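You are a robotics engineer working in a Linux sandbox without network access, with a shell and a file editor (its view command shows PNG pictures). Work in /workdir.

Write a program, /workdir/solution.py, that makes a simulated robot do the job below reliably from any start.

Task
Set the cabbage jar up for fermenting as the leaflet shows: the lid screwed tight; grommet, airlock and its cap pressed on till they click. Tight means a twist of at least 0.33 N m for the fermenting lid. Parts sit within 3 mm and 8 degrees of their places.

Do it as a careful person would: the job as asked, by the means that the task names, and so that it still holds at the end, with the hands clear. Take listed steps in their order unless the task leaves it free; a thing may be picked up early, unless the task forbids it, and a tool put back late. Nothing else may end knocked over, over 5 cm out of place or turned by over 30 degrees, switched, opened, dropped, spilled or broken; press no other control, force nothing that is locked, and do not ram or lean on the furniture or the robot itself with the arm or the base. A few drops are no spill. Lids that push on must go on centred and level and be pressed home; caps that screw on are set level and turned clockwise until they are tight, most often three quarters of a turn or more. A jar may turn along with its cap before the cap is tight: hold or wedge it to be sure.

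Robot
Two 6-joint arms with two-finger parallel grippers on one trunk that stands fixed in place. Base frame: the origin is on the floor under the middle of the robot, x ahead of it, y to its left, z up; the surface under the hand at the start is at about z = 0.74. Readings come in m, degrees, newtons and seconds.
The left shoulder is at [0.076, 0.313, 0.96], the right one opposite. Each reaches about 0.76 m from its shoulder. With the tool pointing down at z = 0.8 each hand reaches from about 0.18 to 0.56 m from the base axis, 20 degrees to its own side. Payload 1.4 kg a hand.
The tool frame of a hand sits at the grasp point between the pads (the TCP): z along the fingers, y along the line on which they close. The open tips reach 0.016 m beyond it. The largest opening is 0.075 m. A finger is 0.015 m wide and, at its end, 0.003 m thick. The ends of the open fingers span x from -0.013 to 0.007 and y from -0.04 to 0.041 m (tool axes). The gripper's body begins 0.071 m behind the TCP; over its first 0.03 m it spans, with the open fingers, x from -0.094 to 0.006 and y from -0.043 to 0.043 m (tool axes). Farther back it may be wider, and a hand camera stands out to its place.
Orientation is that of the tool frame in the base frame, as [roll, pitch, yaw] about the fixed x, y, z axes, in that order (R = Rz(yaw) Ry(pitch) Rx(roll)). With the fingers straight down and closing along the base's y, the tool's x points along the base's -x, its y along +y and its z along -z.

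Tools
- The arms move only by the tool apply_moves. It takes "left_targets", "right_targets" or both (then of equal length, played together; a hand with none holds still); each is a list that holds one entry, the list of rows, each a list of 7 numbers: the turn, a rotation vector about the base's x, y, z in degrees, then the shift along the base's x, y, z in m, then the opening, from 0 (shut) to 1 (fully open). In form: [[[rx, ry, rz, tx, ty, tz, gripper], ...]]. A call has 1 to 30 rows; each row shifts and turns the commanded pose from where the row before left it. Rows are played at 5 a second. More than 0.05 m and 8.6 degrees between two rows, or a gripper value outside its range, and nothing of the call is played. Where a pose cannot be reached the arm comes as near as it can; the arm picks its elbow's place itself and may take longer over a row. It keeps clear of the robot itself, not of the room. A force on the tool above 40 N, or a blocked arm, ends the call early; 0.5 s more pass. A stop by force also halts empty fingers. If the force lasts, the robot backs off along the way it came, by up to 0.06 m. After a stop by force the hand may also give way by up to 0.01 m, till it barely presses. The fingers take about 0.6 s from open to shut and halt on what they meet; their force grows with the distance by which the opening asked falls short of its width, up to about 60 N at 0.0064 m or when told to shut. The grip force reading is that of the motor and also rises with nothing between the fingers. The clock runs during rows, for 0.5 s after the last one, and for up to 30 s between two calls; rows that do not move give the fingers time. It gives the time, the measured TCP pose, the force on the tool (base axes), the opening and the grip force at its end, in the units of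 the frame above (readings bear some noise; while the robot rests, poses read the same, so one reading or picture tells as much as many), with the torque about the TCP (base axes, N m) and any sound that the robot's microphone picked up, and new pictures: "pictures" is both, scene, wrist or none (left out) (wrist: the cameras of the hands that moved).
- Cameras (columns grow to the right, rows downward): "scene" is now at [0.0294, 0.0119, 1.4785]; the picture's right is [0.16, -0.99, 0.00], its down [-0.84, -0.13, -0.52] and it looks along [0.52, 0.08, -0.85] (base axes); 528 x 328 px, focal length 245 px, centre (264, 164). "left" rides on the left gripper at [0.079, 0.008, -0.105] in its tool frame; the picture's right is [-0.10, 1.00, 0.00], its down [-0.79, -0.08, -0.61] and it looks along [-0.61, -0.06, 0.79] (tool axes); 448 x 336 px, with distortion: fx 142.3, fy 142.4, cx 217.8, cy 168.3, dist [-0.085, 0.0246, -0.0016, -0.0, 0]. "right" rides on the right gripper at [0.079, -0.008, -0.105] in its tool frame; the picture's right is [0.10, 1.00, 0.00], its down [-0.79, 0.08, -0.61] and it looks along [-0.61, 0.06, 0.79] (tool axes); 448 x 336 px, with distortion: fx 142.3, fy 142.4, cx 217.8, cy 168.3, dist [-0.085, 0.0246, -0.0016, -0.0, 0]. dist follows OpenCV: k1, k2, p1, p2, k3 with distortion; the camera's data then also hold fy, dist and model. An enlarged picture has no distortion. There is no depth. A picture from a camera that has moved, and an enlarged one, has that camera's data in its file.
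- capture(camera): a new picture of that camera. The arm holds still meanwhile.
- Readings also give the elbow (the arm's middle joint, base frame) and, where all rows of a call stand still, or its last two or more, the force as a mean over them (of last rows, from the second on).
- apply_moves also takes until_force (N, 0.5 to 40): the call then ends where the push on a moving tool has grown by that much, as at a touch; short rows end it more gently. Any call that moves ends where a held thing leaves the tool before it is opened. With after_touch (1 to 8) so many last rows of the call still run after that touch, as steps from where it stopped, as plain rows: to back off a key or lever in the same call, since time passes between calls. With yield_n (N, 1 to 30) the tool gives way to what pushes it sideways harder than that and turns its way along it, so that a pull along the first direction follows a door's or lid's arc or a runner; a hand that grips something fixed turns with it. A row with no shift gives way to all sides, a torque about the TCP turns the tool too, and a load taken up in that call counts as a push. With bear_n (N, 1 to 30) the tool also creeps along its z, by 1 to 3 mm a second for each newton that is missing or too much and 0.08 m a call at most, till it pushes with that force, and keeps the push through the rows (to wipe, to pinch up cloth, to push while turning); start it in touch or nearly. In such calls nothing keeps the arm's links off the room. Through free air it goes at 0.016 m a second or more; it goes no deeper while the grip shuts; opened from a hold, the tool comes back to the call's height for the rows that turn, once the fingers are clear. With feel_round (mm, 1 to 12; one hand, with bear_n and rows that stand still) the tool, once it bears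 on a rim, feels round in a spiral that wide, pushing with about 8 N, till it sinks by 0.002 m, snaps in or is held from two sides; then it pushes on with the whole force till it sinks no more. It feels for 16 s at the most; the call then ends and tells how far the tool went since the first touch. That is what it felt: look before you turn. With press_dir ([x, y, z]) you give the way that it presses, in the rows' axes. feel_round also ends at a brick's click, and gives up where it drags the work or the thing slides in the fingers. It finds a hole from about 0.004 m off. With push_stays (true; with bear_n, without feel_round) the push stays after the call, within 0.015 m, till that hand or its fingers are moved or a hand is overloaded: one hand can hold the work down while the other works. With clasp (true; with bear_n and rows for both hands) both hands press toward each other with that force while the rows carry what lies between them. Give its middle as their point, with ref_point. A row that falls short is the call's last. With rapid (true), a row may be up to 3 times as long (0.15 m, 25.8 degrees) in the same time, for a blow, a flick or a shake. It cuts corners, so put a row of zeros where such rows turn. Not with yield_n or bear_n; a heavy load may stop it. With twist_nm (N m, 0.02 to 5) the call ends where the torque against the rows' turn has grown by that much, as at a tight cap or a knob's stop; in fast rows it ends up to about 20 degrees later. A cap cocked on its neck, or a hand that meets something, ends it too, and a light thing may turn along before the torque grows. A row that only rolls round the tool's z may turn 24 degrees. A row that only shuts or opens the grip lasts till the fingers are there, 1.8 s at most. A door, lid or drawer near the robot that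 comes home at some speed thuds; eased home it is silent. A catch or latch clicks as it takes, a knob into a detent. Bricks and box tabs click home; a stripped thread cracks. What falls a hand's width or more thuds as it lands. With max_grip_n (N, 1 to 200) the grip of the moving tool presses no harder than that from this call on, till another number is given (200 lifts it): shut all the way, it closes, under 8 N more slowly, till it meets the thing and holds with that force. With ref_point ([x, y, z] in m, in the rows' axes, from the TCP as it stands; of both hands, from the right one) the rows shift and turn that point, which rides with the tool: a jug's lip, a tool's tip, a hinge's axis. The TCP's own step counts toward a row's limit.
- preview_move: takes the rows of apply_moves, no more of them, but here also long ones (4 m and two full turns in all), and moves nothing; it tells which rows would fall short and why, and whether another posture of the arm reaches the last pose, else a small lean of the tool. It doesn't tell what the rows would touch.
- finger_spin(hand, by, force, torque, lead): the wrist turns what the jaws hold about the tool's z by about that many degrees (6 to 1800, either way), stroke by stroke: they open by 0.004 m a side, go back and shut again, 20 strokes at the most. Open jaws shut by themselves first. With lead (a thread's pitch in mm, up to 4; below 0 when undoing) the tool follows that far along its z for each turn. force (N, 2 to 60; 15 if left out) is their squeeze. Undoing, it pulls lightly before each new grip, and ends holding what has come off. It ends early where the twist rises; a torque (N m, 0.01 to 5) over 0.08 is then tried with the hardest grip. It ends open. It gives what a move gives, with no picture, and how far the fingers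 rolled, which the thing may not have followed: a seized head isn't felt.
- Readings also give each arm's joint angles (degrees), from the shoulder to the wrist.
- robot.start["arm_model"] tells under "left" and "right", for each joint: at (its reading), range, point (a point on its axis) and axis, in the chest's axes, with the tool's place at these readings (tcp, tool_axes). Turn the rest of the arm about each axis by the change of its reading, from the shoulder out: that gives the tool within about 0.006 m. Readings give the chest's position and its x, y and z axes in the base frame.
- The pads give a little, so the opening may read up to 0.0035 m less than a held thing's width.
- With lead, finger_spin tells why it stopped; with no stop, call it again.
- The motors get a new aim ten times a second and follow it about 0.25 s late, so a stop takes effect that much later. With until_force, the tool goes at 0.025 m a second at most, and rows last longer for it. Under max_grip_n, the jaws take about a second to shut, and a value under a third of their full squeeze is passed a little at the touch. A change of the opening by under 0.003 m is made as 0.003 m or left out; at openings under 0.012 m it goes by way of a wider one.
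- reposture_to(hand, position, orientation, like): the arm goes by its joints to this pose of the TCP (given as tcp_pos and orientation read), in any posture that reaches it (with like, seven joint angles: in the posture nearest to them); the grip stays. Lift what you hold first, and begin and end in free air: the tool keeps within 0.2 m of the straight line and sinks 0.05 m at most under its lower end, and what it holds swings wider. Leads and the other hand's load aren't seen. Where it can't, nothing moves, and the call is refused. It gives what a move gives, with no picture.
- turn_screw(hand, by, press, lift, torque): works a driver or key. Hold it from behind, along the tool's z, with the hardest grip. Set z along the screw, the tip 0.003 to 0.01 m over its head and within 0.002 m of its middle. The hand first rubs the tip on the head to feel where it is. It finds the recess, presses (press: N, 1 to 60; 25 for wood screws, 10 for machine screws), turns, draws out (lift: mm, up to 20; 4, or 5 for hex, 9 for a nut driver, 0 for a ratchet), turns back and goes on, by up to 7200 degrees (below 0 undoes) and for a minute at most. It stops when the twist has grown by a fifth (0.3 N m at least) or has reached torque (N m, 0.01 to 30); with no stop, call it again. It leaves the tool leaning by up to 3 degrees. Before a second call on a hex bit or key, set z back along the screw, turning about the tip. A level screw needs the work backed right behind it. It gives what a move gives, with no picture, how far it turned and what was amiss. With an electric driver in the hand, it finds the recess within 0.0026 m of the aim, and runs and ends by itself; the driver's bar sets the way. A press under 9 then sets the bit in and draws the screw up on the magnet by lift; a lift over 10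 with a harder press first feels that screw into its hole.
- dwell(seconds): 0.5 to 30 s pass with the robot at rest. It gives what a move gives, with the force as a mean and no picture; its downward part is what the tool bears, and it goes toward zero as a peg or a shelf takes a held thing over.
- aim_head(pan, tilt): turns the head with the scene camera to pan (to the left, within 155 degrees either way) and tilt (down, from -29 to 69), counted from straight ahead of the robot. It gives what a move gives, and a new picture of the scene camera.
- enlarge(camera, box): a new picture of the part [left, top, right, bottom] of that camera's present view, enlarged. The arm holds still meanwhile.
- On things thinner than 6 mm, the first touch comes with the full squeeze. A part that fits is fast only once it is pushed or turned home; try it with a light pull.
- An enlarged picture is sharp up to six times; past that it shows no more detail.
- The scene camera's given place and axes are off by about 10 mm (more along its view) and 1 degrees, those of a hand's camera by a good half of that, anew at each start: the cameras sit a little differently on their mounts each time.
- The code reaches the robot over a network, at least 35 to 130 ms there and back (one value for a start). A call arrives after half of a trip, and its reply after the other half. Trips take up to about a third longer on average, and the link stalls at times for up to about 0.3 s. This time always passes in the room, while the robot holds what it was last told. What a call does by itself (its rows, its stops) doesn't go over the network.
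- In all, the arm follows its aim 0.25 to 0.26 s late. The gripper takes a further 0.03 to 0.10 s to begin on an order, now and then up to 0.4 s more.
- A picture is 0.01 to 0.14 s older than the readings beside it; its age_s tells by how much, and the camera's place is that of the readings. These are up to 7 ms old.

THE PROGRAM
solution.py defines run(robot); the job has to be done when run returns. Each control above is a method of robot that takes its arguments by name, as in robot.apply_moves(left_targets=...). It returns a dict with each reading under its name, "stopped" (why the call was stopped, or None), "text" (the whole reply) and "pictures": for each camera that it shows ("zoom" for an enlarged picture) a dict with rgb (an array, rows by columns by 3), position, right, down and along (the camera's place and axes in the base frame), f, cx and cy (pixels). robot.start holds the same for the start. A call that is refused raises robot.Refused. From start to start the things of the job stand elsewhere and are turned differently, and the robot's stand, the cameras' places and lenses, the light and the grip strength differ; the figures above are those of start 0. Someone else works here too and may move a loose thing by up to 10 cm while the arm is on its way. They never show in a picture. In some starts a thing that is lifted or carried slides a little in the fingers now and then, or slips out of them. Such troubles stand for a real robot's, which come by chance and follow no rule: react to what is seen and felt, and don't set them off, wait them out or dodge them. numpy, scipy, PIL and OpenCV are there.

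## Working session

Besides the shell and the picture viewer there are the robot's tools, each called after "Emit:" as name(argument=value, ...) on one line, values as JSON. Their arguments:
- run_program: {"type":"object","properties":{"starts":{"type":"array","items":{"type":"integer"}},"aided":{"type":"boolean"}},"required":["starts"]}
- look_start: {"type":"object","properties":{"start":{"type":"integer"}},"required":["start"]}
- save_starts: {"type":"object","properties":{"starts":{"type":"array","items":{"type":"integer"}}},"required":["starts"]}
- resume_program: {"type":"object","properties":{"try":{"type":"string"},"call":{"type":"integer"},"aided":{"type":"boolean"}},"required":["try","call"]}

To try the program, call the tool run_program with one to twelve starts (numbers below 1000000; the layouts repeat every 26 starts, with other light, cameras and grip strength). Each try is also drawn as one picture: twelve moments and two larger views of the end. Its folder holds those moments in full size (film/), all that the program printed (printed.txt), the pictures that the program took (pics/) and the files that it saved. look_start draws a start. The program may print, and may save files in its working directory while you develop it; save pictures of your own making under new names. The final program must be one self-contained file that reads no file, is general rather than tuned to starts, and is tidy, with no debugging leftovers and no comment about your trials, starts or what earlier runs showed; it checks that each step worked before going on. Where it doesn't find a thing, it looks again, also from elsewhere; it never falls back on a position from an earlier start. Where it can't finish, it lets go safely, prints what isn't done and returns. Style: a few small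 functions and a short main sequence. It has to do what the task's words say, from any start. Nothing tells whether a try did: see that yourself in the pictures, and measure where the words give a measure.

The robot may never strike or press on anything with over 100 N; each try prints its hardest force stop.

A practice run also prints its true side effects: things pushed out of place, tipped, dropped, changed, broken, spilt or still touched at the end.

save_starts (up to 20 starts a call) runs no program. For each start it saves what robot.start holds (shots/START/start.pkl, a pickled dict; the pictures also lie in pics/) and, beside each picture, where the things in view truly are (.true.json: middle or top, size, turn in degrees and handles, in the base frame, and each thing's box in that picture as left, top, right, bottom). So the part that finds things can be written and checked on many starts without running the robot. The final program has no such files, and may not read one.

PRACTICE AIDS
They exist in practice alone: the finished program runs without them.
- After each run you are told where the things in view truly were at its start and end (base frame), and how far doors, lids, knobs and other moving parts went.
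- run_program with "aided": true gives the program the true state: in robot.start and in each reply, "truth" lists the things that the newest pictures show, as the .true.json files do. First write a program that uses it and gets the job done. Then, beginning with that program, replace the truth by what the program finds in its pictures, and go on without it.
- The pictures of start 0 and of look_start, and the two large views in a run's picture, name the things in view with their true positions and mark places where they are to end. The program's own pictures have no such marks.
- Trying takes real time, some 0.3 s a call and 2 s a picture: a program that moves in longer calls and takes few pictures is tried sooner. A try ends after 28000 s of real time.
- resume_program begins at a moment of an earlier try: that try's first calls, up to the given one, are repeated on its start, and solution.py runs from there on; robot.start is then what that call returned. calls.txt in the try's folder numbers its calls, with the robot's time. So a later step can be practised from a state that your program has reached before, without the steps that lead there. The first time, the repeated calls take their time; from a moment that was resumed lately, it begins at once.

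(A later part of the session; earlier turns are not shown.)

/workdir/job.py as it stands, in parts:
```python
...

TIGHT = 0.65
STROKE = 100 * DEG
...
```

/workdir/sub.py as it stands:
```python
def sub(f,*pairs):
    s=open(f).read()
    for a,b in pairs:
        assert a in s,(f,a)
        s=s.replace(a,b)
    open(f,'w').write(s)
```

```bash
cd /workdir && cat bench.py plan.py
```

```text
from geo import *
from parts import *
from vis import *
from arm import *

# ---------------------------------------------------------------- what is known of the work place

WHITE = ((-0.21, 0.26), (-0.23, 0.28), 0.17, 0.1, 2)
BOARD_SIZES = np.array([(0.21, 0.15), (0.21, 0.17)])
LEAFLET_SIZE, LEAFLET_LEAN = (0.04, 0.43), 34 * DEG
HOLDERS = [((-61, 36), Shape((0, 0), (15, 0), (15, 10), (0, 10))), ((20, 36), Shape((0, 0), (5, 0), (5, 12), (0, 12))),
           ((58, -36), Shape((0, 0), (11, 0), (11, 19), (0, 19)))]
RAILS, RAIL_SIZE = np.array([(-54, 23), (-54, 60)]) * MM, np.array([70, 5, 17]) * MM
WIDE = spread(0.1, 0.1, 30 * DEG)
FAINT_FIT, CLEAR_FIT, PLAIN_FIT = 0.33, 0.5, 0.85
WORK_SPOT = np.array([0.26, -0.01, TABLE])


def box_distance(points, middle, half):
    out = abs(points - middle) - half
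    return norm(np.maximum(out, 0), axis=-1) + np.minimum(out.max(-1), 0)


class Bench:
    """Both arms, the head and all things, tied together by one Kalman filter."""

    def __init__(self, robot):
        self.heard, self.mishaps = [], []  # of the present step: its sounds, and the tool poses that led nowhere
        self.robot, self.arms, self.head = robot, [Arm(robot, side, self.heard) for side in ("left", "right")], Head()
        self.eyes = [*self.arms, self.head]
        doubts = [eye.DOUBT for eye in self.eyes] + [np.array([0.02, 0.02, 0, 0, 0, 0])] * len(THINGS)
        ends = np.cumsum([len(doubt) for doubt in doubts])
        self.slot = {owner: slice(end - len(doubt), end) for owner, doubt, end in zip(self.eyes + THINGS, doubts, ends)}
        self.ignorance = np.diag(np.concatenate(doubts) ** 2)
        self.doubt = self.ignorance.copy()
        self.map_fittings()

    @property
    def clicked(self):
        """Whether a part has been heard to snap home, and not to pop out again."""
        return self.heard[-1:] not in ([], ["pop"])

    def believe(self, thing, T, doubt):
        slot = self.slot[thing]
        self.doubt[slot], self.doubt[:, slot] = 0, 0
        self.doubt[slot, slot], thing.pose = doubt, T
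        restack()

    def stand_jar(self, under, doubt):
        """Takes the jar to stand under a pose."""
        self.believe(JAR, pose(np.r_[under[:2, 3], TABLE]), spread(doubt, 0.3 * MM, 0.1 * DEG))

    def loosen(self, thing, doubt):
        self.doubt[self.slot[thing], self.slot[thing]] += doubt

    def relation(self, eye, thing):
        """How a thing's pose, as an eye sees it, changes with the filter's state; what is home moves with the jar."""
        H, owner = np.zeros((6, len(self.doubt))), JAR if thing.home else thing
        H[:, self.slot[owner]], H[:, self.slot[eye]] = lever(thing.pose[:3, 3] - owner.pose[:3, 3]), -eye.sensitivity(thing.pose[:3, 3])
        return H

    def update(self, H, miss, noise):
        gain = solve(H @ self.doubt @ H.T + noise, H @ self.doubt).T
        keep = np.eye(len(gain)) - gain @ H
        self.doubt = keep @ self.doubt @ keep.T + gain @ noise @ gain.T
        for eye in self.eyes:
            eye.error = eye.error + gain[self.slot[eye]] @ miss
        for thing in THINGS:
            if thing.pose is not None:
                thing.pose = nudged(thing.pose, gain[self.slot[thing]] @ miss)
        restack()

    def surprises(self, eye, thing, found):
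        """Whether a fit shows that a thing has been moved; a far miss also casts doubt on all else."""
        H, miss = self.relation(eye, thing), found.miss(thing.pose)
        doubt, shift = H @ self.doubt @ H.T + found.noise, miss[:2]
        if norm(shift) > (15 if shift @ solve(doubt[:2, :2], shift) > 8 else 36) * MM:
            self.doubt += self.ignorance / 4
            return True
        return miss @ solve(doubt, miss) > 40

    def absorb(self, eye, view, thing, found):
        """Takes a fit in."""
        if thing.pose is None or self.surprises(eye, thing, found):
            if thing is JAR or thing.home:
                self.stand_jar(found.pose, 0.1)
            else:
                self.believe(thing, found.pose, WIDE)
        self.update(self.relation(eye, thing), found.miss(thing.pose), found.noise)
        if not (thing.home or thing in (JAR, RING)):
            points = moved(thing.pose, thing.shape.points)
            gap = (points[:, 2] - self.floor(points)).min()
            if -25 * MM < gap < 15 * MM:
                self.update(np.eye(len(self.doubt))[self.slot[thing]][2:3], np.array([-gap]), np.eye(1) * (2 * MM) ** 2)
        view.camera = eye.camera()

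    def look(self, eye, point, size):
        """An enlarged view, size high, of a point."""
        lens, (x, y, z) = eye.lens, moved(inv(eye.camera()), point[None])[0]
        frame = np.array(lens["rgb"].shape[1::-1])
        half = frame * np.clip(size * lens["f"] / z / frame[1], 1 / 6, 1) / 2
        middle = np.clip([lens["cx"] + lens["f"] * x / z, lens["cy"] + lens["f"] * y / z], half, frame - half)
        box = np.round(np.r_[middle - half, middle + half]).astype(int).tolist()
        view = View(self.robot.enlarge(camera=eye.side, box=box)["pictures"]["zoom"], eye.camera(), eye.wood)
        if eye is self.head:
            for arm in self.arms:
                view.hide(view.hull(moved(arm.tool(), hand_points(arm.gap))[:, None] + block((-0.02, 0.02), (-0.02, 0.02), 0)))
        else:
            for side in (-1, 1):
                view.hide(view.hull(moved(eye.tool(), finger_points(eye.gap, side))))
            joints = np.arange(6) + self.slot[eye].start
            self.doubt[joints, joints] += (0.12 * DEG) ** 2 * min(1, abs(eye.q - eye.last_look).max())
            eye.last_look = eye.q
        return view

    def refit(self, eye, view, thing):
        H = self.relation(eye, thing)
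        return fit(view, thing, thing.pose, H @ self.doubt @ H.T + spread(1 * MM, 1 * MM, 1 * DEG))

    def track(self, eye, view, thing):
        """Follows a thing that is about where it is thought to be; tells whether the view bears it out."""
        found = self.refit(eye, view, thing)
        if found.quality > CLEAR_FIT:
            self.absorb(eye, view, thing, found)
        return found.quality > CLEAR_FIT

    def seek(self, eye, view, thing):
        """Looks for the jar, or a thing on it, all round the place where the eye has missed it, and learns from the miss."""
        steps, doubt = np.linspace(-0.1, 0.1, 9), spread(10 * MM, 8 * MM, 3 * DEG)
        fits = sorted((fit(view, thing, T, doubt) for T in pose(block(steps, steps, 0)) @ thing.pose), key=lambda found: found.evidence)
        found = max((fit(view, thing, found.pose, doubt) for found in fits[-4:]), key=lambda found: found.evidence)
        if found.quality > CLEAR_FIT:
            self.doubt += self.ignorance
            self.update(self.relation(eye, thing), found.miss(thing.pose), found.noise)
        return found.quality > CLEAR_FIT

    def find(self, eye, views, thing):
        """Looks for a thing where it is thought to be and, unless it is plainly there, all over some views."""
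        for view in views:
            view.camera = eye.camera()
        fits = [] if thing.pose is None else [(self.refit(eye, view, thing), view, 1.1) for view in views]
        if not any(found.quality > PLAIN_FIT and view.shows(view.pixels(middle_of(thing)), 30) for found, view, _ in fits):
            fits += [(found, view, 1) for view in views for found in search(view, thing, self.on_table, level_of(thing))]
        fits = [(found, view, favour) for found, view, favour in fits if found.quality > CLEAR_FIT]
        if fits:
            found, view, _ = max(fits, key=lambda entry: entry[0].evidence * entry[2])
            self.absorb(eye, view, thing, found)
        return bool(fits)

    def on_table(self, point):
        before_leaflet = point[0] < self.leaflet[0] + 0.02 or abs(point[1] - self.leaflet[1]) > LEAFLET_SIZE[1] / 2 + 0.02
        return before_leaflet and 0.17 < point[0] < 0.75 and -0.36 < point[1] < 0.52

    def map_fittings(self):
        """Aims the head and finds the table's colour, the two boards and the foot of the leaflet."""
        head = self.head
        head.lens = self.robot.aim_head(pan=5, tilt=58)["pictures"]["scene"]
        grid = np.stack(np.meshgrid(np.arange(0.2, 0.8, 0.002), np.arange(-0.35, 0.55, 0.002), [BOARD], indexing="ij"), -1)[:, :, 0]
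        pixels = View(head.lens, head.camera(), (0, 0)).pixels(grid)
        head.wood = np.median(sample(chroma(head.lens["rgb"]), pixels[:75, 100:-100]), (0, 1))[:2]
        white = sample(View(head.lens, head.camera(), head.wood).likeness(WHITE), pixels)

        def sheet(size, zone):
            cells = np.round(np.array(size)[::-1] / 0.002).astype(int) | 1
            inside, around = (cv2.boxFilter(white, -1, tuple(cells + extra), normalize=False) for extra in (0, 10))
            return grid[zone][(2 * inside - around)[zone].argmax()][:2]

        x, y = grid[..., 0], grid[..., 1]
        self.boards = [sheet(size, (x < 0.56) & (abs(y - side) < 0.15)) for size, side in zip(BOARD_SIZES, (-0.1, 0.25))]
        back = self.boards[0][0] + BOARD_SIZES[0, 0] / 2
        self.leaflet = sheet(LEAFLET_SIZE, (x > back + 0.02) & (x < back + 0.08)) - (LEAFLET_SIZE[0] / 2, 0)

    def floor(self, points):
        on_board = [(abs(points[:, :2] - middle) < size / 2 - 4 * MM).all(1) for middle, size in zip(self.boards, BOARD_SIZES)]
        return np.where(np.any(on_board, 0), BOARD, TABLE)

    def distances(self, points, supposed):
        """Distance of points from each obstacle in turn; supposed gives things another pose, or none."""
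        yield np.min([points[..., 2] - TABLE] + [box_distance(points, np.r_[middle, TABLE], np.r_[size / 2, BOARD - TABLE])
                                                 for middle, size in zip(self.boards, BOARD_SIZES)], 0)
        leaflet = pose(np.r_[self.leaflet, TABLE], (0, LEAFLET_LEAN, 0))
        yield box_distance(moved(inv(leaflet), points), (0.05, 0, 0.15), (0.05, LEAFLET_SIZE[1] / 2, 0.15))
        for offset, shape in HOLDERS:
            yield shape.distance(points - np.r_[self.boards[0] + np.array(offset) * MM, BOARD])
        for offset in RAILS:
            yield box_distance(points, np.r_[self.boards[1] + offset, BOARD], RAIL_SIZE / 2)
        for thing in THINGS:
            if (T := supposed.get(thing, thing.pose)) is not None:
                yield thing.shape.distance(moved(inv(T), points))

    def crowding(self, T, points, comfort, supposed):
        """Cost of having points, carried by poses T, near obstacles; 1 at a touch and steep beyond."""
        leeway = 0.04 * np.maximum(norm(points - UP * TIP, axis=1) - 0.02, 0)
        gaps = np.array([(distance - leeway).min(-1) for distance in self.distances(moved(T, points), supposed)])
        return (np.maximum(1 - gaps / comfort, 0) ** 2 + np.maximum(-gaps, 0) / (0.3 * MM)).sum(0)


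def seat_pose(thing, height):
    """Pose of a thing with its foot so many mm over that of its base."""
    return pose(WORK_SPOT + UP * height * MM) if thing is JAR else thing.base.pose @ pose(UP * height * MM)


def middle_of(thing):
    return moved(thing.pose, thing.shape.middle[None])[0]


def on_jar(thing):
    return thing.pose is not None and thing.pose[2, 3] > TABLE + 0.08


def level_of(thing):
    """The height of a thing's foot, if it is the jar or sits on it."""
    return TABLE if thing is JAR else thing.pose[2, 3] if on_jar(thing) else None


def restack():
    for thing in THINGS[1:]:
        if thing.home:
            thing.pose = seat_pose(thing, thing.seat)
from geo import *
from parts import *
from vis import *
from arm import *
from bench import *

# ---------------------------------------------------------------- planning

SPINS = pose(turn=np.outer(np.arange(24) * 15 * DEG, UP))
TILTS = np.array([0, 8, 16, 24, 32, 40, 50, 60, 75, 90, 105, 120, 135, -10, -20, -30, -45, -60, -75, -90, -105, -120]) * DEG
LEANS = pose(turn=np.outer(-TILTS, (0, 1, 0))) @ DOWN
HOVER = 45 * MM
HANDY, HOPELESS = 10, 25
WRIST = np.array([-44, 0, -240]) * MM
TRUNK = (0, 0, 0.5), (0.12, 0.08, 0.48)
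SWERVES = np.array([(1, 0, 0, 0, 0, 0), (0, 1, 0, -1, 0, 0), (0, 0, 1, -1, 0, 0)])


def holds_for(grip):
    """Tool poses in a thing's frame, one for each of TILTS; a positive tilt lowers the camera."""
    return pose(np.array([0, grip.aside, grip.height]) * MM) @ LEANS @ pose(np.array([-grip.ahead, 0, grip.beyond]) * MM - UP * TIP)


def strain(arm, T, q):
    """Cost of postures: a twisted wrist, a wrist near the shoulder's axis or the trunk, an arm folded or swung far in."""
    wrist = moved(T, WRIST[None])[:, 0]
    gaps = np.c_[norm(wrist[:, :2] - arm.pivots[0, :2], axis=1), box_distance(wrist, *TRUNK)]
    cramp = np.maximum((0.16, 0.125) - gaps, 0) @ (67, 100) + np.maximum(q[:, :3] / DEG - (62, 90, 135), 0) @ (1, 1, 0.2)
    return cramp + 0.2 * q[:, 5] ** 2 + (q[:, 4] - np.pi / 2) ** 2


def rate(bench, arm, supposed, where, holds, gap, rise):
    """Costs and tool poses, by spin and hold, for having the hand at a thing in a pose and rise above it."""
    T = where @ SPINS[:, None] @ holds
    cost = np.full(T.shape[:2], 1e3)
    good = T[..., 2, 2] < 0.3
    q, margin = arm.joints(T[good])
    margin = np.minimum(margin, arm.joints(raised(T[good], rise), q)[1])
    good[good], q, margin = margin > 0, q[margin > 0], margin[margin > 0]
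    if good.any():
        hand = hand_points(gap)
        cost[good] = bench.crowding(T[good], hand, 9 * MM, supposed) + bench.crowding(raised(T[good], 20 * MM), hand, 6 * MM, supposed)
        cost[good] += np.exp(-margin / (6 * DEG)) + strain(arm, T[good], q) + 0.15 * norm(q - arm.q, axis=1)
        for mishap in bench.mishaps:
            cost[good] += 1.5 * np.exp(-norm(twist(mishap, T[good]) / np.repeat([0.1, 30 * DEG], 3), axis=1) ** 2)
    return cost, T


def handiest(options, rise, limit=HOPELESS):
    """From options (costs, arm, tool poses, ...), the arm, pose and so on that cost least and are not barred."""
    singles = [(cost, arm, T, *rest) for costs, arm, poses, *rest in options for cost, T in zip(costs[costs < limit], poses[costs < limit])]
    for _, arm, T, *rest in sorted(singles, key=lambda single: single[0]):
        if not arm.is_barred(T, rise):
            return arm, T, *rest
    raise Setback("no hand can get there")


def best_pose(bench, where, holds, gap, rise, penalty):
    """The arm and tool pose with the least cost, by rate and by penalty(arm, poses)."""
    rated = [(arm, *rate(bench, arm, {}, where, holds, gap, rise)) for arm in bench.arms]
    return handiest([(costs + penalty(arm, poses), arm, poses) for arm, costs, poses in rated], rise)


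def spare_poses(bench, arm, thing, turns=None):
    """Poses in which to set a thing down on free table, turned as given or else so that it comes to rest."""
    spots = np.array([(x, arm.sense * y, TABLE + 0.02) for x in (0.3, 0.27, 0.33) for y in (0.18, 0.24, 0.3)])
    room = np.min(list(bench.distances(spots, {thing: None}))[1:], 0)
    spot = spots[np.minimum(room, 0.11).argmax()]
    if turns is None:
        rocking, lying = (list(leaning(tilt * DEG, np.arange(8) * 45 * DEG)) for tilt in (14, 90))
        turns = lying if thing is BODY else [pose()] + (rocking + lying) * thing.lies
    return [thing.shape.resting(turn, spot, TABLE) for turn in turns]


def fitting_costs(bench, arm, thing, grip):
    """For each of TILTS, the cost of bringing a thing home in a grip."""
    awkward = thing.fussy * (abs(TILTS) / DEG - thing.tilt) ** 2 / 20 ** 2 + 3 * (TILTS < -5 * DEG)
    seat, rise = seat_pose(thing, thing.release), (thing.entry - thing.release + 25) * MM
    return awkward + rate(bench, arm, {thing: seat}, seat, holds_for(grip), (grip.width + 6) * MM, rise)[0].min(0)


def routes(bench, arm, thing, grip):
    """The grasps of one arm and grip: for going straight home and, if that is awkward, by way of spare poses."""
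    pick, grasps = rate(bench, arm, {}, thing.pose, holds_for(grip), grip.gap, HOVER)
    line_of_sight = np.linspace(arm.mount[:3, 3], UP * TIP, 8)[:-2]
    pick += np.minimum(3 * bench.crowding(raised(grasps, 10 * MM), line_of_sight, 20 * MM, {thing: None}), 6)
    onward = [(fitting_costs(bench, arm, thing, grip), None)]
    if pick.min() < HOPELESS and (pick + onward[0][0]).min() > 5 and thing is not JAR:
        spares, final = spare_poses(bench, arm, thing), fitting_costs(bench, arm, thing, thing.grip)
        down, up = (np.array([rate(bench, arm, {thing: spare}, spare, holds_for(way), way.gap, HOVER)[0].min(0) for spare in spares])
                    for way in (grip, thing.grip))
        detour = 2 + 3 * np.sin(2 * tilt_of(np.array(spares)))[:, None]
        final = np.minimum(final, (up / 2 + (up + final).min(1, keepdims=True) + detour).min(0))
        onward += zip(down / 2 + (up + final).min(1, keepdims=True) + detour, spares)
    return [(pick + cost, arm, grasps, grip, spare) for cost, spare in onward]


def route(bench, thing):
    """The arm, tool pose and grip to take a thing with, and a spare pose if it cannot go home like that."""
    options = []
    for grip in [thing.grip] + [replace(thing.grip, beyond=4, slack=8)] * (thing is not JAR) + [thing.makeshift] * bool(thing.makeshift):
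        options += [option for arm in bench.arms for option in routes(bench, arm, thing, grip)]
        with suppress(Setback):
            return handiest(options, HOVER, HANDY)
    return handiest(options, HOVER)


def travel(bench, arm, T):
    """Moves an arm through free air to a pose, round whatever is in the way."""
    goal, margin = arm.joints(T)
    if margin < -3 * DEG:
        raise Setback("a pose is out of reach")
    points = hand_points(arm.gap)
    if arm.held:
        points = np.vstack([points, moved(arm.in_hand, arm.held.shape.points)])
    share = np.linspace(0, 1, 4 + int(norm(goal - arm.q) / (7 * DEG)))[:, None]
    share = (share - 0.1 * np.sin(2 * np.pi * share)).clip(0, 1)
    direct = arm.q + share * (goal - arm.q)
    waves = np.sin(np.pi * share) ** 0.7 * np.c_[share ** 0, np.cos(np.pi * share)]
    bends, best = np.zeros((1, 2, 6)), None
    for scatter in (12, 9, 6, 4, 2, 0):
        paths = direct + waves @ bends
        crowding = bench.crowding(arm.tool(paths), points, 35 * MM, {arm.held: None})
        low, high = arm.limits[:, 0] + np.array([3, 3, 22, 3, 3, 3]) * DEG, arm.limits[:, 1] - 3 * DEG
        excess = crowding.max(1) - crowding[:, [0, -1]].max(1)
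        cost = crowding.mean(1) + excess + 0.5 * norm(bends, axis=(1, 2)) ** 2 + 100 * abs(paths - paths.clip(low, high)).sum((1, 2))
        best = cost.argmin()
        if excess[best] < 0.05 or not scatter:
            break
        bends = bends[best] + RANDOM.normal(size=(30, 2, 3)) @ SWERVES * scatter * DEG * (np.arange(30) > 0)[:, None, None]
    if excess[best] > 0.7:
        raise Setback("no free way")
    arm.follow(paths[best, 1:])
```

```bash
cd /workdir && cat t57.py && python t57.py 2>&1 | cut -c1-200 | tail -45
```

```text
import glob,re
for f in sorted(glob.glob('runs/0[34]*_start*/log.txt')):
    if f[5:8]<'035':continue
    s=open(f).read();t=re.findall(r'push 28 f \[.*?, (\S+)\] t \[.*?, .*?, (\S+)\]',s);u=re.findall(r'push 12 f \[.*?\] t \[.*?, .*?, (\S+)\].*q5 -',s)
    if len(t)>3:print(f[5:16],' '.join(x[1] for x in t),'| free',*u)
035_start10 0.01 0.37 0.25 0.45 0.43 0.54 0.59 -0.01 0.61 0.58 0.53 0.5 0.47 0.45 0.03 0.79 | free 0.1 0.09 0.08
035_start11 -0.08 0.59 0.5 0.5 0.42 0.28 0.26 -0.04 0.56 0.61 0.58 0.62 0.59 0.63 -0.06 0.28 0.55 0.62 0.61 0.61 0.6 0.04 0.54 0.57 0.56 0.56 0.56 0.48 0.11 0.77 | free 0.08 0.08 0.07
035_start13 -0.05 0.34 0.3 0.73 | free 0.02 0.07 0.05 -0.07
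035_start34 0.02 0.54 0.42 0.31 0.41 0.55 0.46 -0.02 0.68 | free 0.08 0.07 0.07
037_start24 -0.05 0.53 0.44 0.28 0.59 0.55 0.56 0.01 0.81 | free 0.07 0.12 0.08
037_start25 -0.06 0.55 0.48 0.37 0.5 0.69 | free 0.07 -0.05 0.03 -0.02
041_start31 0.05 0.41 0.05 0.64 0.72 | free 0.11 0.06 0.1
041_start42 -0.01 0.53 0.65 0.57 0.64 0.59 0.56 0.0 0.8 | free 0.08 0.08 0.1
041_start43 0.03 0.57 0.64 0.61 0.57 0.6 0.63 0.04 0.67 | free 0.11 0.1 0.08
041_start44 -0.08 0.5 0.59 0.73 | free 0.06 0.09 0.07
041_start45 0.03 0.56 0.48 0.4 0.71 | free 0.08 0.09 0.07
042_start44 -0.1 0.51 0.56 0.54 0.55 0.56 0.34 -0.02 0.76 | free 0.09 0.11 0.09
042_start50 0.03 0.55 0.45 0.35 0.34 0.51 0.58 0.1 0.91 | free 0.09 0.06 0.08
042_start68 -0.01 0.58 0.62 0.64 0.69 | free 0.09 0.05 0.11
042_start69 0.04 0.65 0.63 0.67 | free 0.07 0.1 0.11
042_start70 -0.02 0.57 0.56 0.52 0.51 0.54 0.48 -0.06 0.39 0.46 0.51 0.47 0.35 0.28 0.01 0.61 0.57 0.49 0.41 0.32 0.47 -0.02 0.66 | free 0.08 0.1 0.09
042_start76 -0.02 0.48 0.4 0.24 0.45 0.52 0.46 0.0 0.82 | free 0.08 0.07 0.07
```

```bash
cd /workdir && cat geo.py vis.py
```

```text
"""Sets the cabbage jar up for fermenting, in the order of the leaflet."""
import re
from contextlib import suppress
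from dataclasses import dataclass, replace
from functools import lru_cache

import cv2
import numpy as np
from numpy.linalg import LinAlgError, inv, norm, solve
from scipy.spatial.transform import Rotation

MM = 0.001
DEG = np.pi / 180
UP = np.array([0.0, 0.0, 1.0])
TABLE = 0.74
BOARD = TABLE + 8 * MM
RANDOM = np.random.default_rng(0)


class Setback(Exception):
    """A step did not work out and may be tried afresh."""


class Lost(Setback):
    """A thing cannot be found."""


# ---------------------------------------------------------------- geometry

def unit(v):
    return v / (norm(v, axis=-1, keepdims=True) + 1e-12)


def pose(shift=(0, 0, 0), turn=(0, 0, 0)):
    """4 x 4 poses from shifts and rotation vectors."""
    shift, turn = np.broadcast_arrays(np.array(shift, float), np.array(turn, float))
    T = np.zeros(shift.shape[:-1] + (4, 4))
    T[..., :3, :3] = Rotation.from_rotvec(np.array(turn).reshape(-1, 3)).as_matrix().reshape(T[..., :3, :3].shape)
    T[..., :3, 3], T[..., 3, 3] = shift, 1
    return T


def twist(A, B):
    """Shift and turn, in base axes, that take pose A to pose B."""
    R = B[..., :3, :3] @ A[..., :3, :3].swapaxes(-1, -2)
    turn = Rotation.from_matrix(R.reshape(-1, 3, 3)).as_rotvec().reshape(R.shape[:-1])
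    return np.concatenate([B[..., :3, 3] - A[..., :3, 3], turn], -1)


def nudged(T, change):
    result = pose(turn=change[3:]) @ T
    result[:3, 3] = T[:3, 3] + change[:3]
    return result


def lever(offset):
    """Carries a twist from one point of a body to another."""
    A = np.eye(6)
    A[:3, 3:] = np.cross(offset, np.eye(3))
    return A


def moved(T, points):
    return points @ T[..., :3, :3].swapaxes(-1, -2) + T[..., None, :3, 3]


def raised(T, height):
    return pose(UP * height) @ T


def leaning(tilt, heading):
    """Turn that leans the z axis by tilt toward heading."""
    return pose(turn=np.multiply.outer(heading, UP)) @ pose(turn=np.multiply.outer(tilt, [0, 1, 0]))


def spun_like(T, other):
    """Pose T, spun about its z axis so as to differ least from another."""
    R = T[:3, :3].T @ other[:3, :3]
    return T @ pose(turn=UP * np.arctan2(R[1, 0] - R[0, 1], R[0, 0] + R[1, 1]))


def tilt_of(T):
    return np.arccos(np.clip(T[..., 2, 2], -1, 1))


def spread(across, height, tilt):
    return np.diag([across, across, height, tilt, tilt, tilt]) ** 2


class Shape:
    """A body of revolution, from its outline as (radius, height) in mm, anticlockwise."""
    GRID, BORDER = 0.25 * MM, 120

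    def __init__(self, *outline):
        self.outline = np.array(outline) * MM
        self.radius, self.height = self.outline.max(0)
        self.middle = UP * (self.height + self.outline[:, 1].min()) / 2
        along = unit(np.roll(self.outline, -1, 0) - self.outline)
        self.normals = np.c_[along[:, 1], -along[:, 0]]
        solid = np.zeros((int(self.height / self.GRID) + 2 * self.BORDER, int(self.radius / self.GRID) + self.BORDER), np.uint8)
        cv2.fillPoly(solid, [np.round(self.outline / self.GRID + [0, self.BORDER]).astype(np.int32)], 1)
        self.field = (cv2.distanceTransform(1 - solid, cv2.DIST_L2, 5) - cv2.distanceTransform(solid, cv2.DIST_L2, 5)) * self.GRID
        angle = np.linspace(0, 2 * np.pi, 25)
        r, z = self.outline[:, :1], self.outline[:, 1:]
        self.mesh = np.stack([r * np.cos(angle), r * np.sin(angle), z + 0 * angle], -1)
        self.points = self.mesh[:, :-1:2].reshape(-1, 3)

    def distance(self, points):
        cell = np.stack([points[..., 2] / self.GRID + self.BORDER, np.hypot(points[..., 0], points[..., 1]) / self.GRID], -1)
        inside = np.clip(cell, 0, np.array(self.field.shape) - 1)
        i = (inside + 0.5).astype(int)
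        return self.field[i[..., 0], i[..., 1]] + norm(cell - inside, axis=-1) * self.GRID

    def resting(self, turn, middle, floor):
        """Pose with the given turn, over the given middle, on a level floor."""
        T = pose(middle - moved(turn, self.middle[None])[0]) @ turn
        return raised(T, floor - moved(T, self.points)[:, 2].min())

    def flipped(self, T):
        return T @ pose(2 * self.middle, (np.pi, 0, 0))

    def edges(self, eye, step):
        """Points, tangents and weights of the outlines and creases seen from eye."""
        reach, bearing = np.hypot(*eye[:2]), np.arctan2(eye[1], eye[0])
        rows = []
        for i, (r, z) in enumerate(self.outline):
            if r == 0:
                continue
            before, after = self.normals[i - 1], self.normals[i]
            angle = np.linspace(0, 2 * np.pi, int(max(12, 2 * np.pi * r / step)), endpoint=False)
            a, b = (n[0] * (reach * np.cos(angle - bearing) - r) + n[1] * (eye[2] - z) > 0 for n in (before, after))
            convex = before[0] * after[1] > before[1] * after[0]
            weight = np.where(a & b, 0.4 * (before @ after < 0.8), (a ^ b) & convex)
            rows.append(np.stack(np.broadcast_arrays(r, z, angle, 0, 1, 0, weight), 1)[weight > 0])
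            dr, dz = self.outline[(i + 1) % len(self.outline)] - (r, z)
            graze = (r - after[1] * (eye[2] - z) / after[0]) / reach if after[0] > 0.05 else 1
            if abs(graze) < 1:
                t = np.arange(0.5, max(1, np.hypot(dr, dz) / step)) / max(1, np.hypot(dr, dz) / step)
                rows += [np.stack(np.broadcast_arrays(r + t * dr, z + t * dz, bearing + side * np.arccos(graze), dr, 0, dz, 1), 1)
                         for side in (-1, 1)]
        r, z, angle, dr, around, dz, weight = np.vstack(rows).T
        cos, sin = np.cos(angle), np.sin(angle)
        points = np.c_[r * cos, r * sin, z]
        tangents = unit(np.c_[dr * cos - around * sin, dr * sin + around * cos, dz])
        seen = ~self.hides(points, eye)
        return points[seen], tangents[seen], weight[seen]

    def hides(self, points, eye):
        """Which points this shape hides from eye."""
        run = 0.8 * MM + 2 * np.hypot(self.radius, self.height / 2) * np.linspace(0, 1, 60)[:, None] ** 1.5
        return self.distance(points[:, None] + run * unit(eye - points)[:, None]).min(1) < -0.4 * MM

from geo import *
from parts import *

# ---------------------------------------------------------------- pictures

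def camera_pose(picture):
    axes = np.array([picture["right"], picture["down"], picture["along"]]).T
    return pose(picture["position"], Rotation.from_matrix(axes).as_rotvec())


def chroma(rgb):
    """Red and blue against green, and brightness, all as logarithms."""
    level = np.log(cv2.GaussianBlur(rgb.astype(np.float32), (0, 0), 1) + 8)
    return np.dstack([level[..., 0] - level[..., 1], level[..., 2] - level[..., 1], level.mean(2)])


def sample(image, pixels):
    pixels = pixels.astype(np.float32)
    return cv2.remap(image, pixels[..., 0], pixels[..., 1], cv2.INTER_LINEAR, borderMode=cv2.BORDER_REPLICATE)


class View:
    """A picture, with its camera's pose and the table's colour as that camera sees it."""

    def __init__(self, picture, camera, wood):
        self.rgb, self.camera, self.f = picture["rgb"], camera, picture["f"]
        self.centre = np.array([picture["cx"], picture["cy"]]) - 0.5
        self.size = np.array(self.rgb.shape[1::-1])
        self.hidden = np.zeros(self.rgb.shape[:2], np.float32)
        fine, coarse = (cv2.GaussianBlur(self.rgb.astype(np.float32) + 25, (0, 0), blur) for blur in (0.8, 6))
        self.slopes = [slope / coarse for slope in np.gradient(fine, axis=(1, 0))]
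        self.colours = chroma(self.rgb) - np.float32([*wood, 0])
        table = norm(self.colours[..., :2] - np.float32(wood) / 5, axis=2) < 0.13
        self.colours[..., 2] -= np.median(self.colours[table, 2] if table.mean() > 0.05 else self.colours[..., 2])

    def pixels(self, points):
        local = (points - self.camera[:3, 3]) @ self.camera[:3, :3]
        return self.centre + self.f * local[..., :2] / np.maximum(local[..., 2:], 0.01)

    def ray(self, pixel):
        return unit(self.camera[:3, :3] @ np.r_[(pixel - self.centre) / self.f, 1])

    def point(self, pixel, height):
        ray = self.ray(pixel)
        return self.camera[:3, 3] + ray * (height - self.camera[2, 3]) / ray[2]

    def scale(self, point):
        return self.f / ((point - self.camera[:3, 3]) @ self.camera[:3, 2])

    def shows(self, pixels, margin=4):
        return ((pixels > margin) & (pixels < self.size - margin)).all(-1)

    @lru_cache(32)
    def likeness(self, colour, glare=0):
        pale, deep, tolerance, least, most = colour
        tint, light, span = self.colours[..., :2] - np.float32(pale), self.colours[..., 2], np.float32(deep) - np.float32(pale)
        off = (norm(tint - (tint @ span / (span @ span)).clip(0, 1)[..., None] * span, axis=2) / tolerance) ** 2
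        return 1 / (1 + (off + ((light - light.clip(least, most + glare)) / 0.15) ** 2) ** 3)

    def silhouette(self, shape, T):
        mask = np.zeros(self.hidden.shape, np.uint8)
        a = np.round(self.pixels(moved(T, shape.mesh))).astype(np.int32)
        b = np.roll(a, -1, 0)
        for patch in np.stack([a[:, :-1], a[:, 1:], b[:, 1:], b[:, :-1]], 2).reshape(-1, 4, 2):
            cv2.fillConvexPoly(mask, patch, 1)
        return mask

    def hull(self, points):
        outline = cv2.convexHull(self.pixels(points.reshape(-1, 3)).astype(np.int32))
        return cv2.fillConvexPoly(np.zeros(self.hidden.shape, np.uint8), outline, 1)

    def spill(self, thing, T):
        """How much of a thing's colour shows just outside its outline at a pose."""
        inner, outer = (cv2.dilate(self.hull(moved(T, thing.shape.mesh)), np.ones((size, size))) for size in (7, 21))
        return self.likeness(thing.colour)[outer > inner].sum() / (1 + (outer > inner).sum())

    def hide(self, mask):
        self.hidden = np.maximum(self.hidden, cv2.dilate(mask, np.ones((9, 9))))


class OutOfSight(Exception):
    pass


class Edges:
    """The edges of a shape at a pose, and those that a view shows across them within reach pixels."""

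    def __init__(self, view, thing, T, reach):
        shape, eye = thing.shape, moved(inv(T), view.camera[None, :3, 3])[0]
        points, tangents, weight = shape.edges(eye, 4 * norm(eye - shape.middle) / view.f)
        if len(points) < 12:
            raise OutOfSight
        points = moved(T, points)
        pixels = view.pixels(points)
        along = unit(view.pixels(points + 1e-4 * tangents @ T[:3, :3].T) - pixels)
        keep = view.shows(pixels) & (sample(view.hidden, pixels[None])[0] == 0)
        for other in (LID, GROMMET, BODY, CAP):
            if other.home and other is not thing:
                keep &= ~other.shape.hides(moved(inv(other.pose), points), (inv(other.pose) @ view.camera)[:3, 3])
        if keep.sum() < 12:
            raise OutOfSight
        self.points, self.pixels, along, self.weight = points[keep], pixels[keep], along[keep], weight[keep]
        across = along[:, ::-1] * [1, -1]
        local = (self.points - view.camera[:3, 3]) @ view.camera[:3, :3]
        shift = np.c_[across, -(across * local[:, :2]).sum(1) / local[:, 2]] * view.f / local[:, 2:] @ view.camera[:3, :3].T
        self.motion = np.c_[shift, np.cross(self.points - T[:3, 3], shift)]
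        self.steps = np.arange(-reach, reach + 0.1, 0.5)
        line = self.pixels[:, None] + self.steps[:, None] * across[:, None]
        dx, dy = (sum(sample(slope, line + k * along[:, None]) for k in (-1.5, 0, 1.5)) / 3 for slope in view.slopes)
        crossing, running = (((dx * d[:, None, :1] + dy * d[:, None, 1:]) ** 2).sum(2) for d in (across, along))
        before, after = np.roll(crossing, 1, 1), np.roll(crossing, -1, 1)
        power = np.maximum(crossing - 2 * running, 0) * (crossing > np.maximum(before, after))
        power[:, [0, -1]] = 0
        likeness = view.likeness(thing.colour, 0.4 * thing.home)
        own = 1 if thing is JAR else np.maximum(*(sample(likeness, line + k * across[:, None]) for k in (-3, 3)))
        self.strength = power / (power + thing.contrast ** 2) * (0.35 + 0.65 * own) * (sample(view.hidden, line) == 0)
        self.offset = self.steps + 0.25 * np.clip((before - after) / np.minimum(before - 2 * crossing + after, -1e-9), -1, 1)

    def support(self, changes, blur):
        """How well the picture bears the edges out after each of these small changes of pose."""
        near = np.exp(-0.5 * ((self.steps[:, None] - self.steps) / blur) ** 2)
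        table = np.sqrt(np.minimum(self.strength ** 2 @ near ** 2, 1))
        at = np.clip(2 * (changes @ self.motion.T - self.steps[0]) + 0.5, 0, len(self.steps) - 1).astype(int)
        return table[np.arange(len(table)), at]

    def pull(self, change, blur):
        """Information matrix and gradient with which the picture's edges pull on the pose."""
        miss = self.offset - (self.motion @ change)[:, None]
        share = self.strength * np.exp(-0.5 * (miss / blur) ** 2)
        share *= (self.weight / (share.sum(1) + 0.1) / (4 * blur ** 2))[:, None]
        return self.motion.T @ (self.motion * share.sum(1)[:, None]), self.motion.T @ (share * miss).sum(1)


@dataclass
class Fit:
    pose: np.ndarray
    quality: float = 0        # share of the outline that the picture bears out
    evidence: float = 0       # for telling one pose from another
    rest: np.ndarray = None   # further change of pose that the picture alone asks for
    noise: np.ndarray = None  # covariance of the pose that the picture alone gives

    def miss(self, T):
        return twist(T, spun_like(self.pose, T)) + self.rest


def fit(view, thing, expected, doubt):
    """Fits a thing's edges to a view, near the expected pose; doubt is that pose's covariance."""
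    T, firmness = expected, inv(doubt)
    middle = moved(T, thing.shape.middle[None])[0]
    A = lever(middle - T[:3, 3])[:3]
    far = np.clip(2.5 * np.trace(A @ doubt @ A.T) ** 0.5 * view.scale(middle), 24, 80) // 1
    for reach, blur, scatter in ((far, far / 9, 1), (24, 3.5, 15 / far), (16, 2.5, 8 / far), (8, 1.5, 2 / far), (4, 1, 0)):
        try:
            edges = Edges(view, thing, T, reach)
        except OutOfSight:
            return Fit(expected)
        sofar = twist(expected, T)
        changes = RANDOM.multivariate_normal(np.zeros(6), doubt, 1500, method="cholesky")
        changes *= scatter * np.linspace(0, 1.5, len(changes))[:, None] ** 0.5
        cost = ((changes + sofar) @ firmness * (changes + sofar)).sum(1)
        change = changes[np.argmax(edges.support(changes, blur) @ edges.weight - 1.5 * cost)]
        for _ in range(5):
            information, gradient = edges.pull(change, blur)
            change = change + solve(information + firmness, gradient - firmness @ (sofar + change))
        T = nudged(T, change)
    support = edges.support(change[None], 1.3)[0]
    noise = inv(information + inv(spread(0.1, 0.1, 3)))
    centre = edges.points.mean(0)
    sight = centre - view.camera[:3, 3]
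    floor = spread(0.3 * MM, 0.3 * MM, 0.7 * DEG) * (max(1, norm(sight) / 0.25) * (3 if thing is JAR else 1)) ** 2
    floor[:3, :3] += np.outer(sight, sight) * 0.005 ** 2
    A = lever(T[:3, 3] - centre)
    return Fit(T, np.average(support, weights=edges.weight ** 3), (support - 0.4) @ edges.weight * (1 - 0.9 * view.spill(thing, T)),
               noise @ edges.pull(change, 1)[1], noise + A @ floor @ A.T)


def rest_turns(thing):
    """The ways in which a thing may come to rest on the table."""
    tilts = {0: 1, 16: 6, **({62: 12, 78: 16, 90: 24, 102: 16} if thing.lies else {})}
    return np.concatenate([leaning(tilt * DEG, np.arange(n) * 2 * np.pi / n) for tilt, n in tilts.items()])


def search(view, thing, allowed, level=None):
    """Looks where allowed(point) holds for a thing, upright at a level or anyhow on the table; gives a list of the best fit, if any."""
    shape = thing.core or thing.shape
    floor, turns = (level, pose()[None]) if level else ((TABLE + BOARD) / 2, rest_turns(thing))
    likeness = view.likeness(thing.colour) * (1 - view.hidden)
    width = np.clip(view.scale(view.point(view.size / 2, floor + shape.middle[2])) * shape.radius, 3, 100)
    blobs = cv2.GaussianBlur(likeness, (0, 0), 0.6 * width) - 0.7 * cv2.GaussianBlur(likeness, (0, 0), 1.5 * width)
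    peaks = np.argwhere((blobs == cv2.dilate(blobs, np.ones((int(width), int(width))))) & (blobs > 0.04))[:, ::-1]
    peaks = [p for p in sorted(peaks, key=lambda p: -blobs[p[1], p[0]]) if allowed(view.point(p, floor + shape.middle[2]))]
    guesses = [guess for peak in peaks[:3] for guess in overlaps(view, thing, turns, floor, peak, int(width))]
    guesses.sort(key=lambda guess: -guess[0] - 0.1 * (tilt_of(guess[1]) < DEG))
    starts = [T for overlap, T in guesses[:16] if overlap > max(0.3, guesses[0][0] - 0.2)]
    fits = []
    for _ in range(2):
        for T in starts:
            A, ray = lever(-T[:3, :3] @ thing.shape.middle), np.r_[unit(T[:3, 3] - view.camera[:3, 3]), 0, 0, 0]
            doubt = spread(2 * MM + shape.radius / 12, 3 * MM, 7 * DEG) + np.outer(ray, ray) * (9 * MM) ** 2
            fits.append(fit(view, thing, T, A @ doubt @ A.T))
            if 22 * DEG < tilt_of(fits[-1].pose) < 50 * DEG:  # things seldom rest like that
                fits[-1].evidence *= 0.7
        fits.sort(key=lambda found: -found.evidence)
        starts = [found.pose for found in fits[:4]] + [shape.flipped(found.pose) for found in fits[:2] if tilt_of(found.pose) > 70 * DEG]
    return fits[:1]


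def overlaps(view, thing, turns, floor, peak, reach):
    """For each way of resting near a pixel, the best overlap of silhouette and colour, and its pose."""
    core, likeness = thing.core or thing.shape, view.likeness(thing.colour) * (1 - view.hidden)
    padded, seen = (np.pad(image, reach) for image in (likeness, 1 - view.hidden))
    for turn in turns:
        height = moved(thing.shape.resting(turn, np.zeros(3), floor), core.middle[None])[0, 2]
        mask = view.silhouette(core, thing.shape.resting(turn, view.point(peak, height), floor))
        if not mask.any():
            continue
        rim = cv2.dilate(mask, np.ones((reach // 3 * 2 + 1,) * 2))
        x, y, w, h = cv2.boundingRect(rim)
        inside, around, area = (cv2.matchTemplate(image[y:y + h + 2 * reach, x:x + w + 2 * reach],
                                                  part[y:y + h, x:x + w].astype(np.float32), cv2.TM_CCORR)
                                for image, part in ((padded, mask), (padded, rim - mask), (seen, mask)))
        _, overlap, _, shift = cv2.minMaxLoc(inside / (np.maximum(area, 0.7 * mask.sum()) + 1.5 * around))
        yield overlap, thing.shape.resting(turn, view.point(peak + shift - reach, height), floor)
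```

```bash
cd /workdir && python - <<'END'
from sub import sub
sub('job.py',("TIGHT = 0.65","TIGHT = 0.6  # twist, in N m, as the motors read it: their friction comes on top of what the lid takes"))
END
./mk.sh hooks.py && python -c "import solution"; rm -f log.txt lags.txt; mkdir -p bak046 && cp geo.py parts.py vis.py arm.py bench.py plan.py job.py bak046/ && cat hooks.py | cut -c1-200 | head -150
```

```text
import pickle as _pk, time as _tm, dataclasses
np.set_printoptions(precision=1,suppress=True,linewidth=220,floatmode='fixed')
NAMES=dict(zip(THINGS,['cabbage jar','press disc','stoneware weight','sealing ring','fermenting lid','rubber grommet','airlock body','airlock float','airlock cap']))
class _D: truth={};n=0;t=0;log=[];views=[];t0=_tm.time();f=open('log.txt','w');short=[];settles=[]
def P(*a): print('[%d %.0fs]'%(_D.n,_D.t),*a,file=_D.f,flush=True)
_print=print
def print(*a,**k):
    if k:return _print(*a,**k)
    _print('[%d]'%_D.n,*a);P('!!',*a)
class Spy:
    def __init__(s,robot): s.r=robot;s.start=robot.start;s.Refused=robot.Refused;_D.truth.update({t['name']:t for t in robot.start.get('truth',[])})
    def __getattr__(s,name):
        def call(**k):
            _D.n+=1;r=getattr(s.r,name)(**k)
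            for t in r.get('truth',[]):
                o=_D.truth.get(t['name'])
                if o and t['name'] in NAMES.values() and norm(np.subtract(t['centre'],o['centre']))>0.008 and max(t['centre'][2],o['centre'][2])<(0.785 if 'jar' not in t['name'] else 0.82):P('  MOVED'
            _D.t=r.get('t',_D.t);_D.truth.update({t['name']:t for t in r.get('truth',[])})
            tail=[l for l in r['text'].split('head pan')[-1].split('\n')[1:] if 'so far' not in l] if 'head pan' in r['text'] else []
            extra=[l for l in r['text'].split('\n') if 'sound' in l or 'heard' in l or 'microphone' in l]
            if (tail or extra) and name not in('aim_head',):P('   >>',name,' | '.join(dict.fromkeys(tail+extra))[:300])
            return r
        return call
def terr(thing,T=None):
    t=_D.truth.get(NAMES[thing]);T=thing.pose if T is None else T
    if not t:return 'at %s tilt %.1f'%(moved(T,thing.shape.middle[None])[0]*1000,tilt_of(T)/DEG)
    return 'err %s tilt %.1f/%.0f'%((moved(T,thing.shape.middle[None])[0]-t['centre'])*1000,tilt_of(T)/DEG,t['tilt'])
def rel(thing):
    t=_D.truth.get(NAMES[thing]);j=_D.truth.get(NAMES[JAR])
    return '' if not t else 'TRUE rel %s foot %.0f tilt %.0f'%((np.array(t['centre'][:2])-j['centre'][:2])*1000,(t['centre'][2]-thing.shape.height/2-TABLE)*1000,t['tilt'])
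_look=Bench.look
def look(s,eye,point,size):
    v=_look(s,eye,point,size);v.rec=dict(n=_D.n,side=eye.side,rgb=cv2.imencode('.png',v.rgb)[1],f=v.f,cx=v.centre[0]+.5,cy=v.centre[1]+.5,camera=v.camera.copy(),wood=eye.wood,truth=dict(_D.truth),fits
        q=getattr(eye,'q',None),gap=getattr(eye,'gap',None),tool=eye.tool() if eye is not s.head else None,leaflet=s.leaflet,held=getattr(getattr(eye,'held',None),'name',None),things=[(t.pose,t.home) 
Bench.look=look
_absorb=Bench.absorb
def absorb(s,eye,view,thing,found):
    before=thing.pose;cam=view.camera.copy();_absorb(s,eye,view,thing,found)
    d=twist(before,spun_like(thing.pose,before)) if before is not None else np.zeros(6)
    if eye is not s.head or norm(d[:3])>0.012 or before is None or found.quality<0.6:P('  see',eye.side,thing.name,'q %.2f'%found.quality,'step %.1f'%(norm(d[:3])*1000),terr(thing))
Bench.absorb=absorb
_fit=fit
def fit(view,thing,expected,doubt):
    f=_fit(view,thing,expected,doubt)
    if hasattr(view,'rec') and not getattr(_D,'searching',0) and f.quality>0:view.rec['fits'].append(dict(kind='fit',name=thing.name,camera=view.camera.copy(),expected=expected,doubt=doubt,pose=f.pose
    return f
_search=search
def search(view,thing,allowed,level=None):
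    _D.searching=1
    try:f=_search(view,thing,allowed,level)
    finally:_D.searching=0
    view.rec['fits']+=[dict(kind='search',name=thing.name,camera=view.camera.copy(),pose=g.pose,q=g.quality,hidden=np.packbits(view.hidden>0)) for g in f];return f
_route=route
def route(bench,thing):
    t=_tm.time();r0=_route(bench,thing);r=[r0[0],r0[2],r0[1],r0[3]];h=inv(thing.pose)@r[2]
    P('route',thing.name,r[0].side,'tilt %.0f'%np.degrees(np.arctan2(-h[2,0],-h[2,2])),'grip',r[1].height,r[1].beyond,'q',r[0].joints(r[2])[0]/DEG,'spare',None if r[3] is None else r[3][:3,2],'%.1fs'%
_sight=sight
def sight(bench,arm,marks=()):
    h0=arm.in_hand;r=_sight(bench,arm,marks);th=arm.held;d=twist(h0,spun_like(arm.in_hand,h0));T=arm.tool()@arm.in_hand
    P('sight',th.name,'q',*['%.2f'%f['q'] for f in _D.views[-1]['fits']],'moved',d[:3]*1000,'%.1f deg'%(norm(d[3:])/DEG),'tilt %.1f'%(tilt_of(T)/DEG),*(['off',(inv(th.base.pose)@T)[:3,3]*1000,rel(th)]
def save(bench,tag):
    st=dict(doubt=bench.doubt,boards=bench.boards,leaflet=bench.leaflet,things=[{k:v for k,v in vars(t).items() if k in('pose','home')} for t in THINGS],
        eyes=[{k:({a:(b if a!='rgb' else b.shape) for a,b in v.items()} if k=='lens' else v.name if isinstance(v,Thing) else v) for k,v in vars(e).items() if k not in('robot','reply')} for e in bench.
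    _pk.dump(st,open('state_%s.pkl'%tag,'wb'));P('SAVED',tag)
def restore(robot,st):
    b=Bench.__new__(Bench);b.robot=robot;b.arms=[Arm.__new__(Arm),Arm.__new__(Arm)];b.head=Head();b.eyes=[*b.arms,b.head]
    for e,d in zip(b.eyes,st['eyes']):
        e.play=np.outer((-1,1),Arm.PLAY);e.reply=robot.start;vars(e).update(d);e.robot=robot;e.lens['rgb']=np.zeros(e.lens['rgb'],np.uint8)
        if d.get('held'):e.held=[t for t in THINGS if t.name==d['held']][0]
    sizes=[len(e.DOUBT) for e in b.eyes]+[6]*len(THINGS);ends=np.cumsum(sizes);b.slot={o:slice(e-n,e) for o,n,e in zip(b.eyes+THINGS,sizes,ends)}
    b.ignorance=np.diag(np.concatenate([e.DOUBT for e in b.eyes]+[np.array([0.02,0.02,0,0,0,0])]*len(THINGS))**2);b.mishaps=[];b.heard=b.arms[0].heard=b.arms[1].heard=[];b.doubt,b.boards,b.leaflet=st[
    for t,d in zip(THINGS,st['things']):vars(t).update(d)
    _D.n=st['n'];return b
def guarded(f):
    def run(robot):
        try:f(Spy(robot))
        except Exception:
            import traceback;print(traceback.format_exc()[-900:])
        finally:[_pk.dump(_D.views[i:i+80],open('views_%03d.pkl'%i,'wb')) for i in range(0,len(_D.views),80)];print('real %.0f s, %d views, settle %.1f'%(_tm.time()-_D.t0,len(_D.views),np.mean(_D.sett
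    return run
_follow=Arm.follow
_lagf=open('lags.txt','w')
def follow(s,path,push=0,**o):
    q0=s.q.copy();_follow(s,path,push,**o)
    f=UP*(s.held.weight if s.held else 0);lag=s.command-s.q-f@s.chain(s.q)[1][:3]/s.STIFFNESS
    if not push:_print(_D.n,s.side[0],len(path),*['%.2f'%x for x in np.r_[q0,path[-1]-q0,s.q-q0,lag]/DEG],file=_lagf,flush=True)
    else:P('  push %.0f'%push,'f',s.reply[s.side+'_contact_force'],'t',s.reply[s.side+'_wrist_torque'],'z %.1f'%((s.tool()[2,3]-TABLE)*1000),'q5 %.0f'%(s.q[5]/DEG),'gap %.1f'%(s.gap*1000))
Arm.follow=follow
_settle=Arm.settle
def settle(s,T,tolerance=0.6*MM,point=np.zeros(3)):
    n=_D.n;_settle(s,T,tolerance,point);m=lever(T[:3,:3]@point)@twist(s.tool(),T)
    _D.settles.append(_D.n-n)
    if _D.n-n>=12:P('  settle unconverged',m[:3]*1000,m[3:]/DEG)
Arm.settle=settle
_off=off_seat
def off_seat(thing,T,*a):
    r=_off(thing,T,*a)
    if on_jar(thing) and _D.n!=getattr(_D,'ln',0):_D.ln=_D.n;P('seated',thing.name,'%.1f'%r,(inv(seat_pose(thing,0))@T)[:3,3]*1000,'tilt %.1f'%(tilt_of(T)/DEG),rel(thing))
    return r
_assemble=assemble
def assemble(bench,thing):
    P('##',thing.name,'disc',rel(DISC)[9:],'weight',rel(WEIGHT)[9:],'jar',_D.truth.get('cabbage jar',{}).get('centre'));save(bench,thing.name.split()[-1]);return _assemble(bench,thing)
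_grasp=grasp
def grasp(bench,arm,thing,grip,T):
    try:_grasp(bench,arm,thing,grip,T)
    finally:P('grasp',arm.side,thing.name,'gap %.1f'%(arm.gap*1000))
_let=let_go
def let_go(bench,arm):
    th=arm.held
    if th is not JAR and arm.held_pose()[2,3]>0.82:
        if DEEP and th in LOOSE_FITS:arm.robot.capture(camera=arm.side)
        P('let go',th.name,(inv(th.base.pose)@arm.held_pose())[:3,3]*1000,rel(th) if DEEP else '')
    _let(bench,arm)
DEEP=True;CALL=0
_barred=Arm.is_barred
def is_barred(s,T,rise):
    r=_barred(s,T,rise)
    if r:P('  barred',s.side,s.joints(T)[0]/DEG)
    return r
Arm.is_barred=is_barred
_enters=enters
def enters(bench,arm,nudge):
    r=_enters(bench,arm,nudge)
    if not r:
        arm.robot.capture(camera=arm.side);P('CAUGHT',arm.held.name,nudge,(inv(arm.held.base.pose)@arm.held_pose())[:3,3]*1000,rel(arm.held))
    return r
_seek=Bench.seek
def seek(s,eye,view,thing):
    a=inv(eye.camera())@thing.pose;_D.searching=1;_seek(s,eye,view,thing);_D.searching=0;P('SEEK',thing.name,((inv(eye.camera())@thing.pose)-a)[:3,3]*1000,terr(thing))
Bench.seek=seek
_drag=Arm.drag
def drag(s,shift):
    n=_D.n;T=s.tool();_drag(s,shift);P('drag',shift*1000,'got',twist(T,s.tool())[:3]*1000,_D.n-n,s.reply[s.side+'_contact_force'])
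Arm.drag=drag
_fasten=fasten
def fasten(bench,thing):
    if thing in(LID,GROMMET,BODY,CAP):save(bench,'f'+thing.name.split()[-1])
    _fasten(bench,thing)
_run=run
run=guarded(_run)
def resumed(robot):
    b=restore(robot,STATE)
    if CALL:
        _D.n=CALL
        for a in b.arms:a.read(robot.start);a.opening=a.gap;a.reset()
    for thing in THINGS:
        if not thing.home and not assemble(b,thing):print('FAILED',thing.name);break
    for arm in b.arms:free_hand(b,arm);park(b,arm)
```

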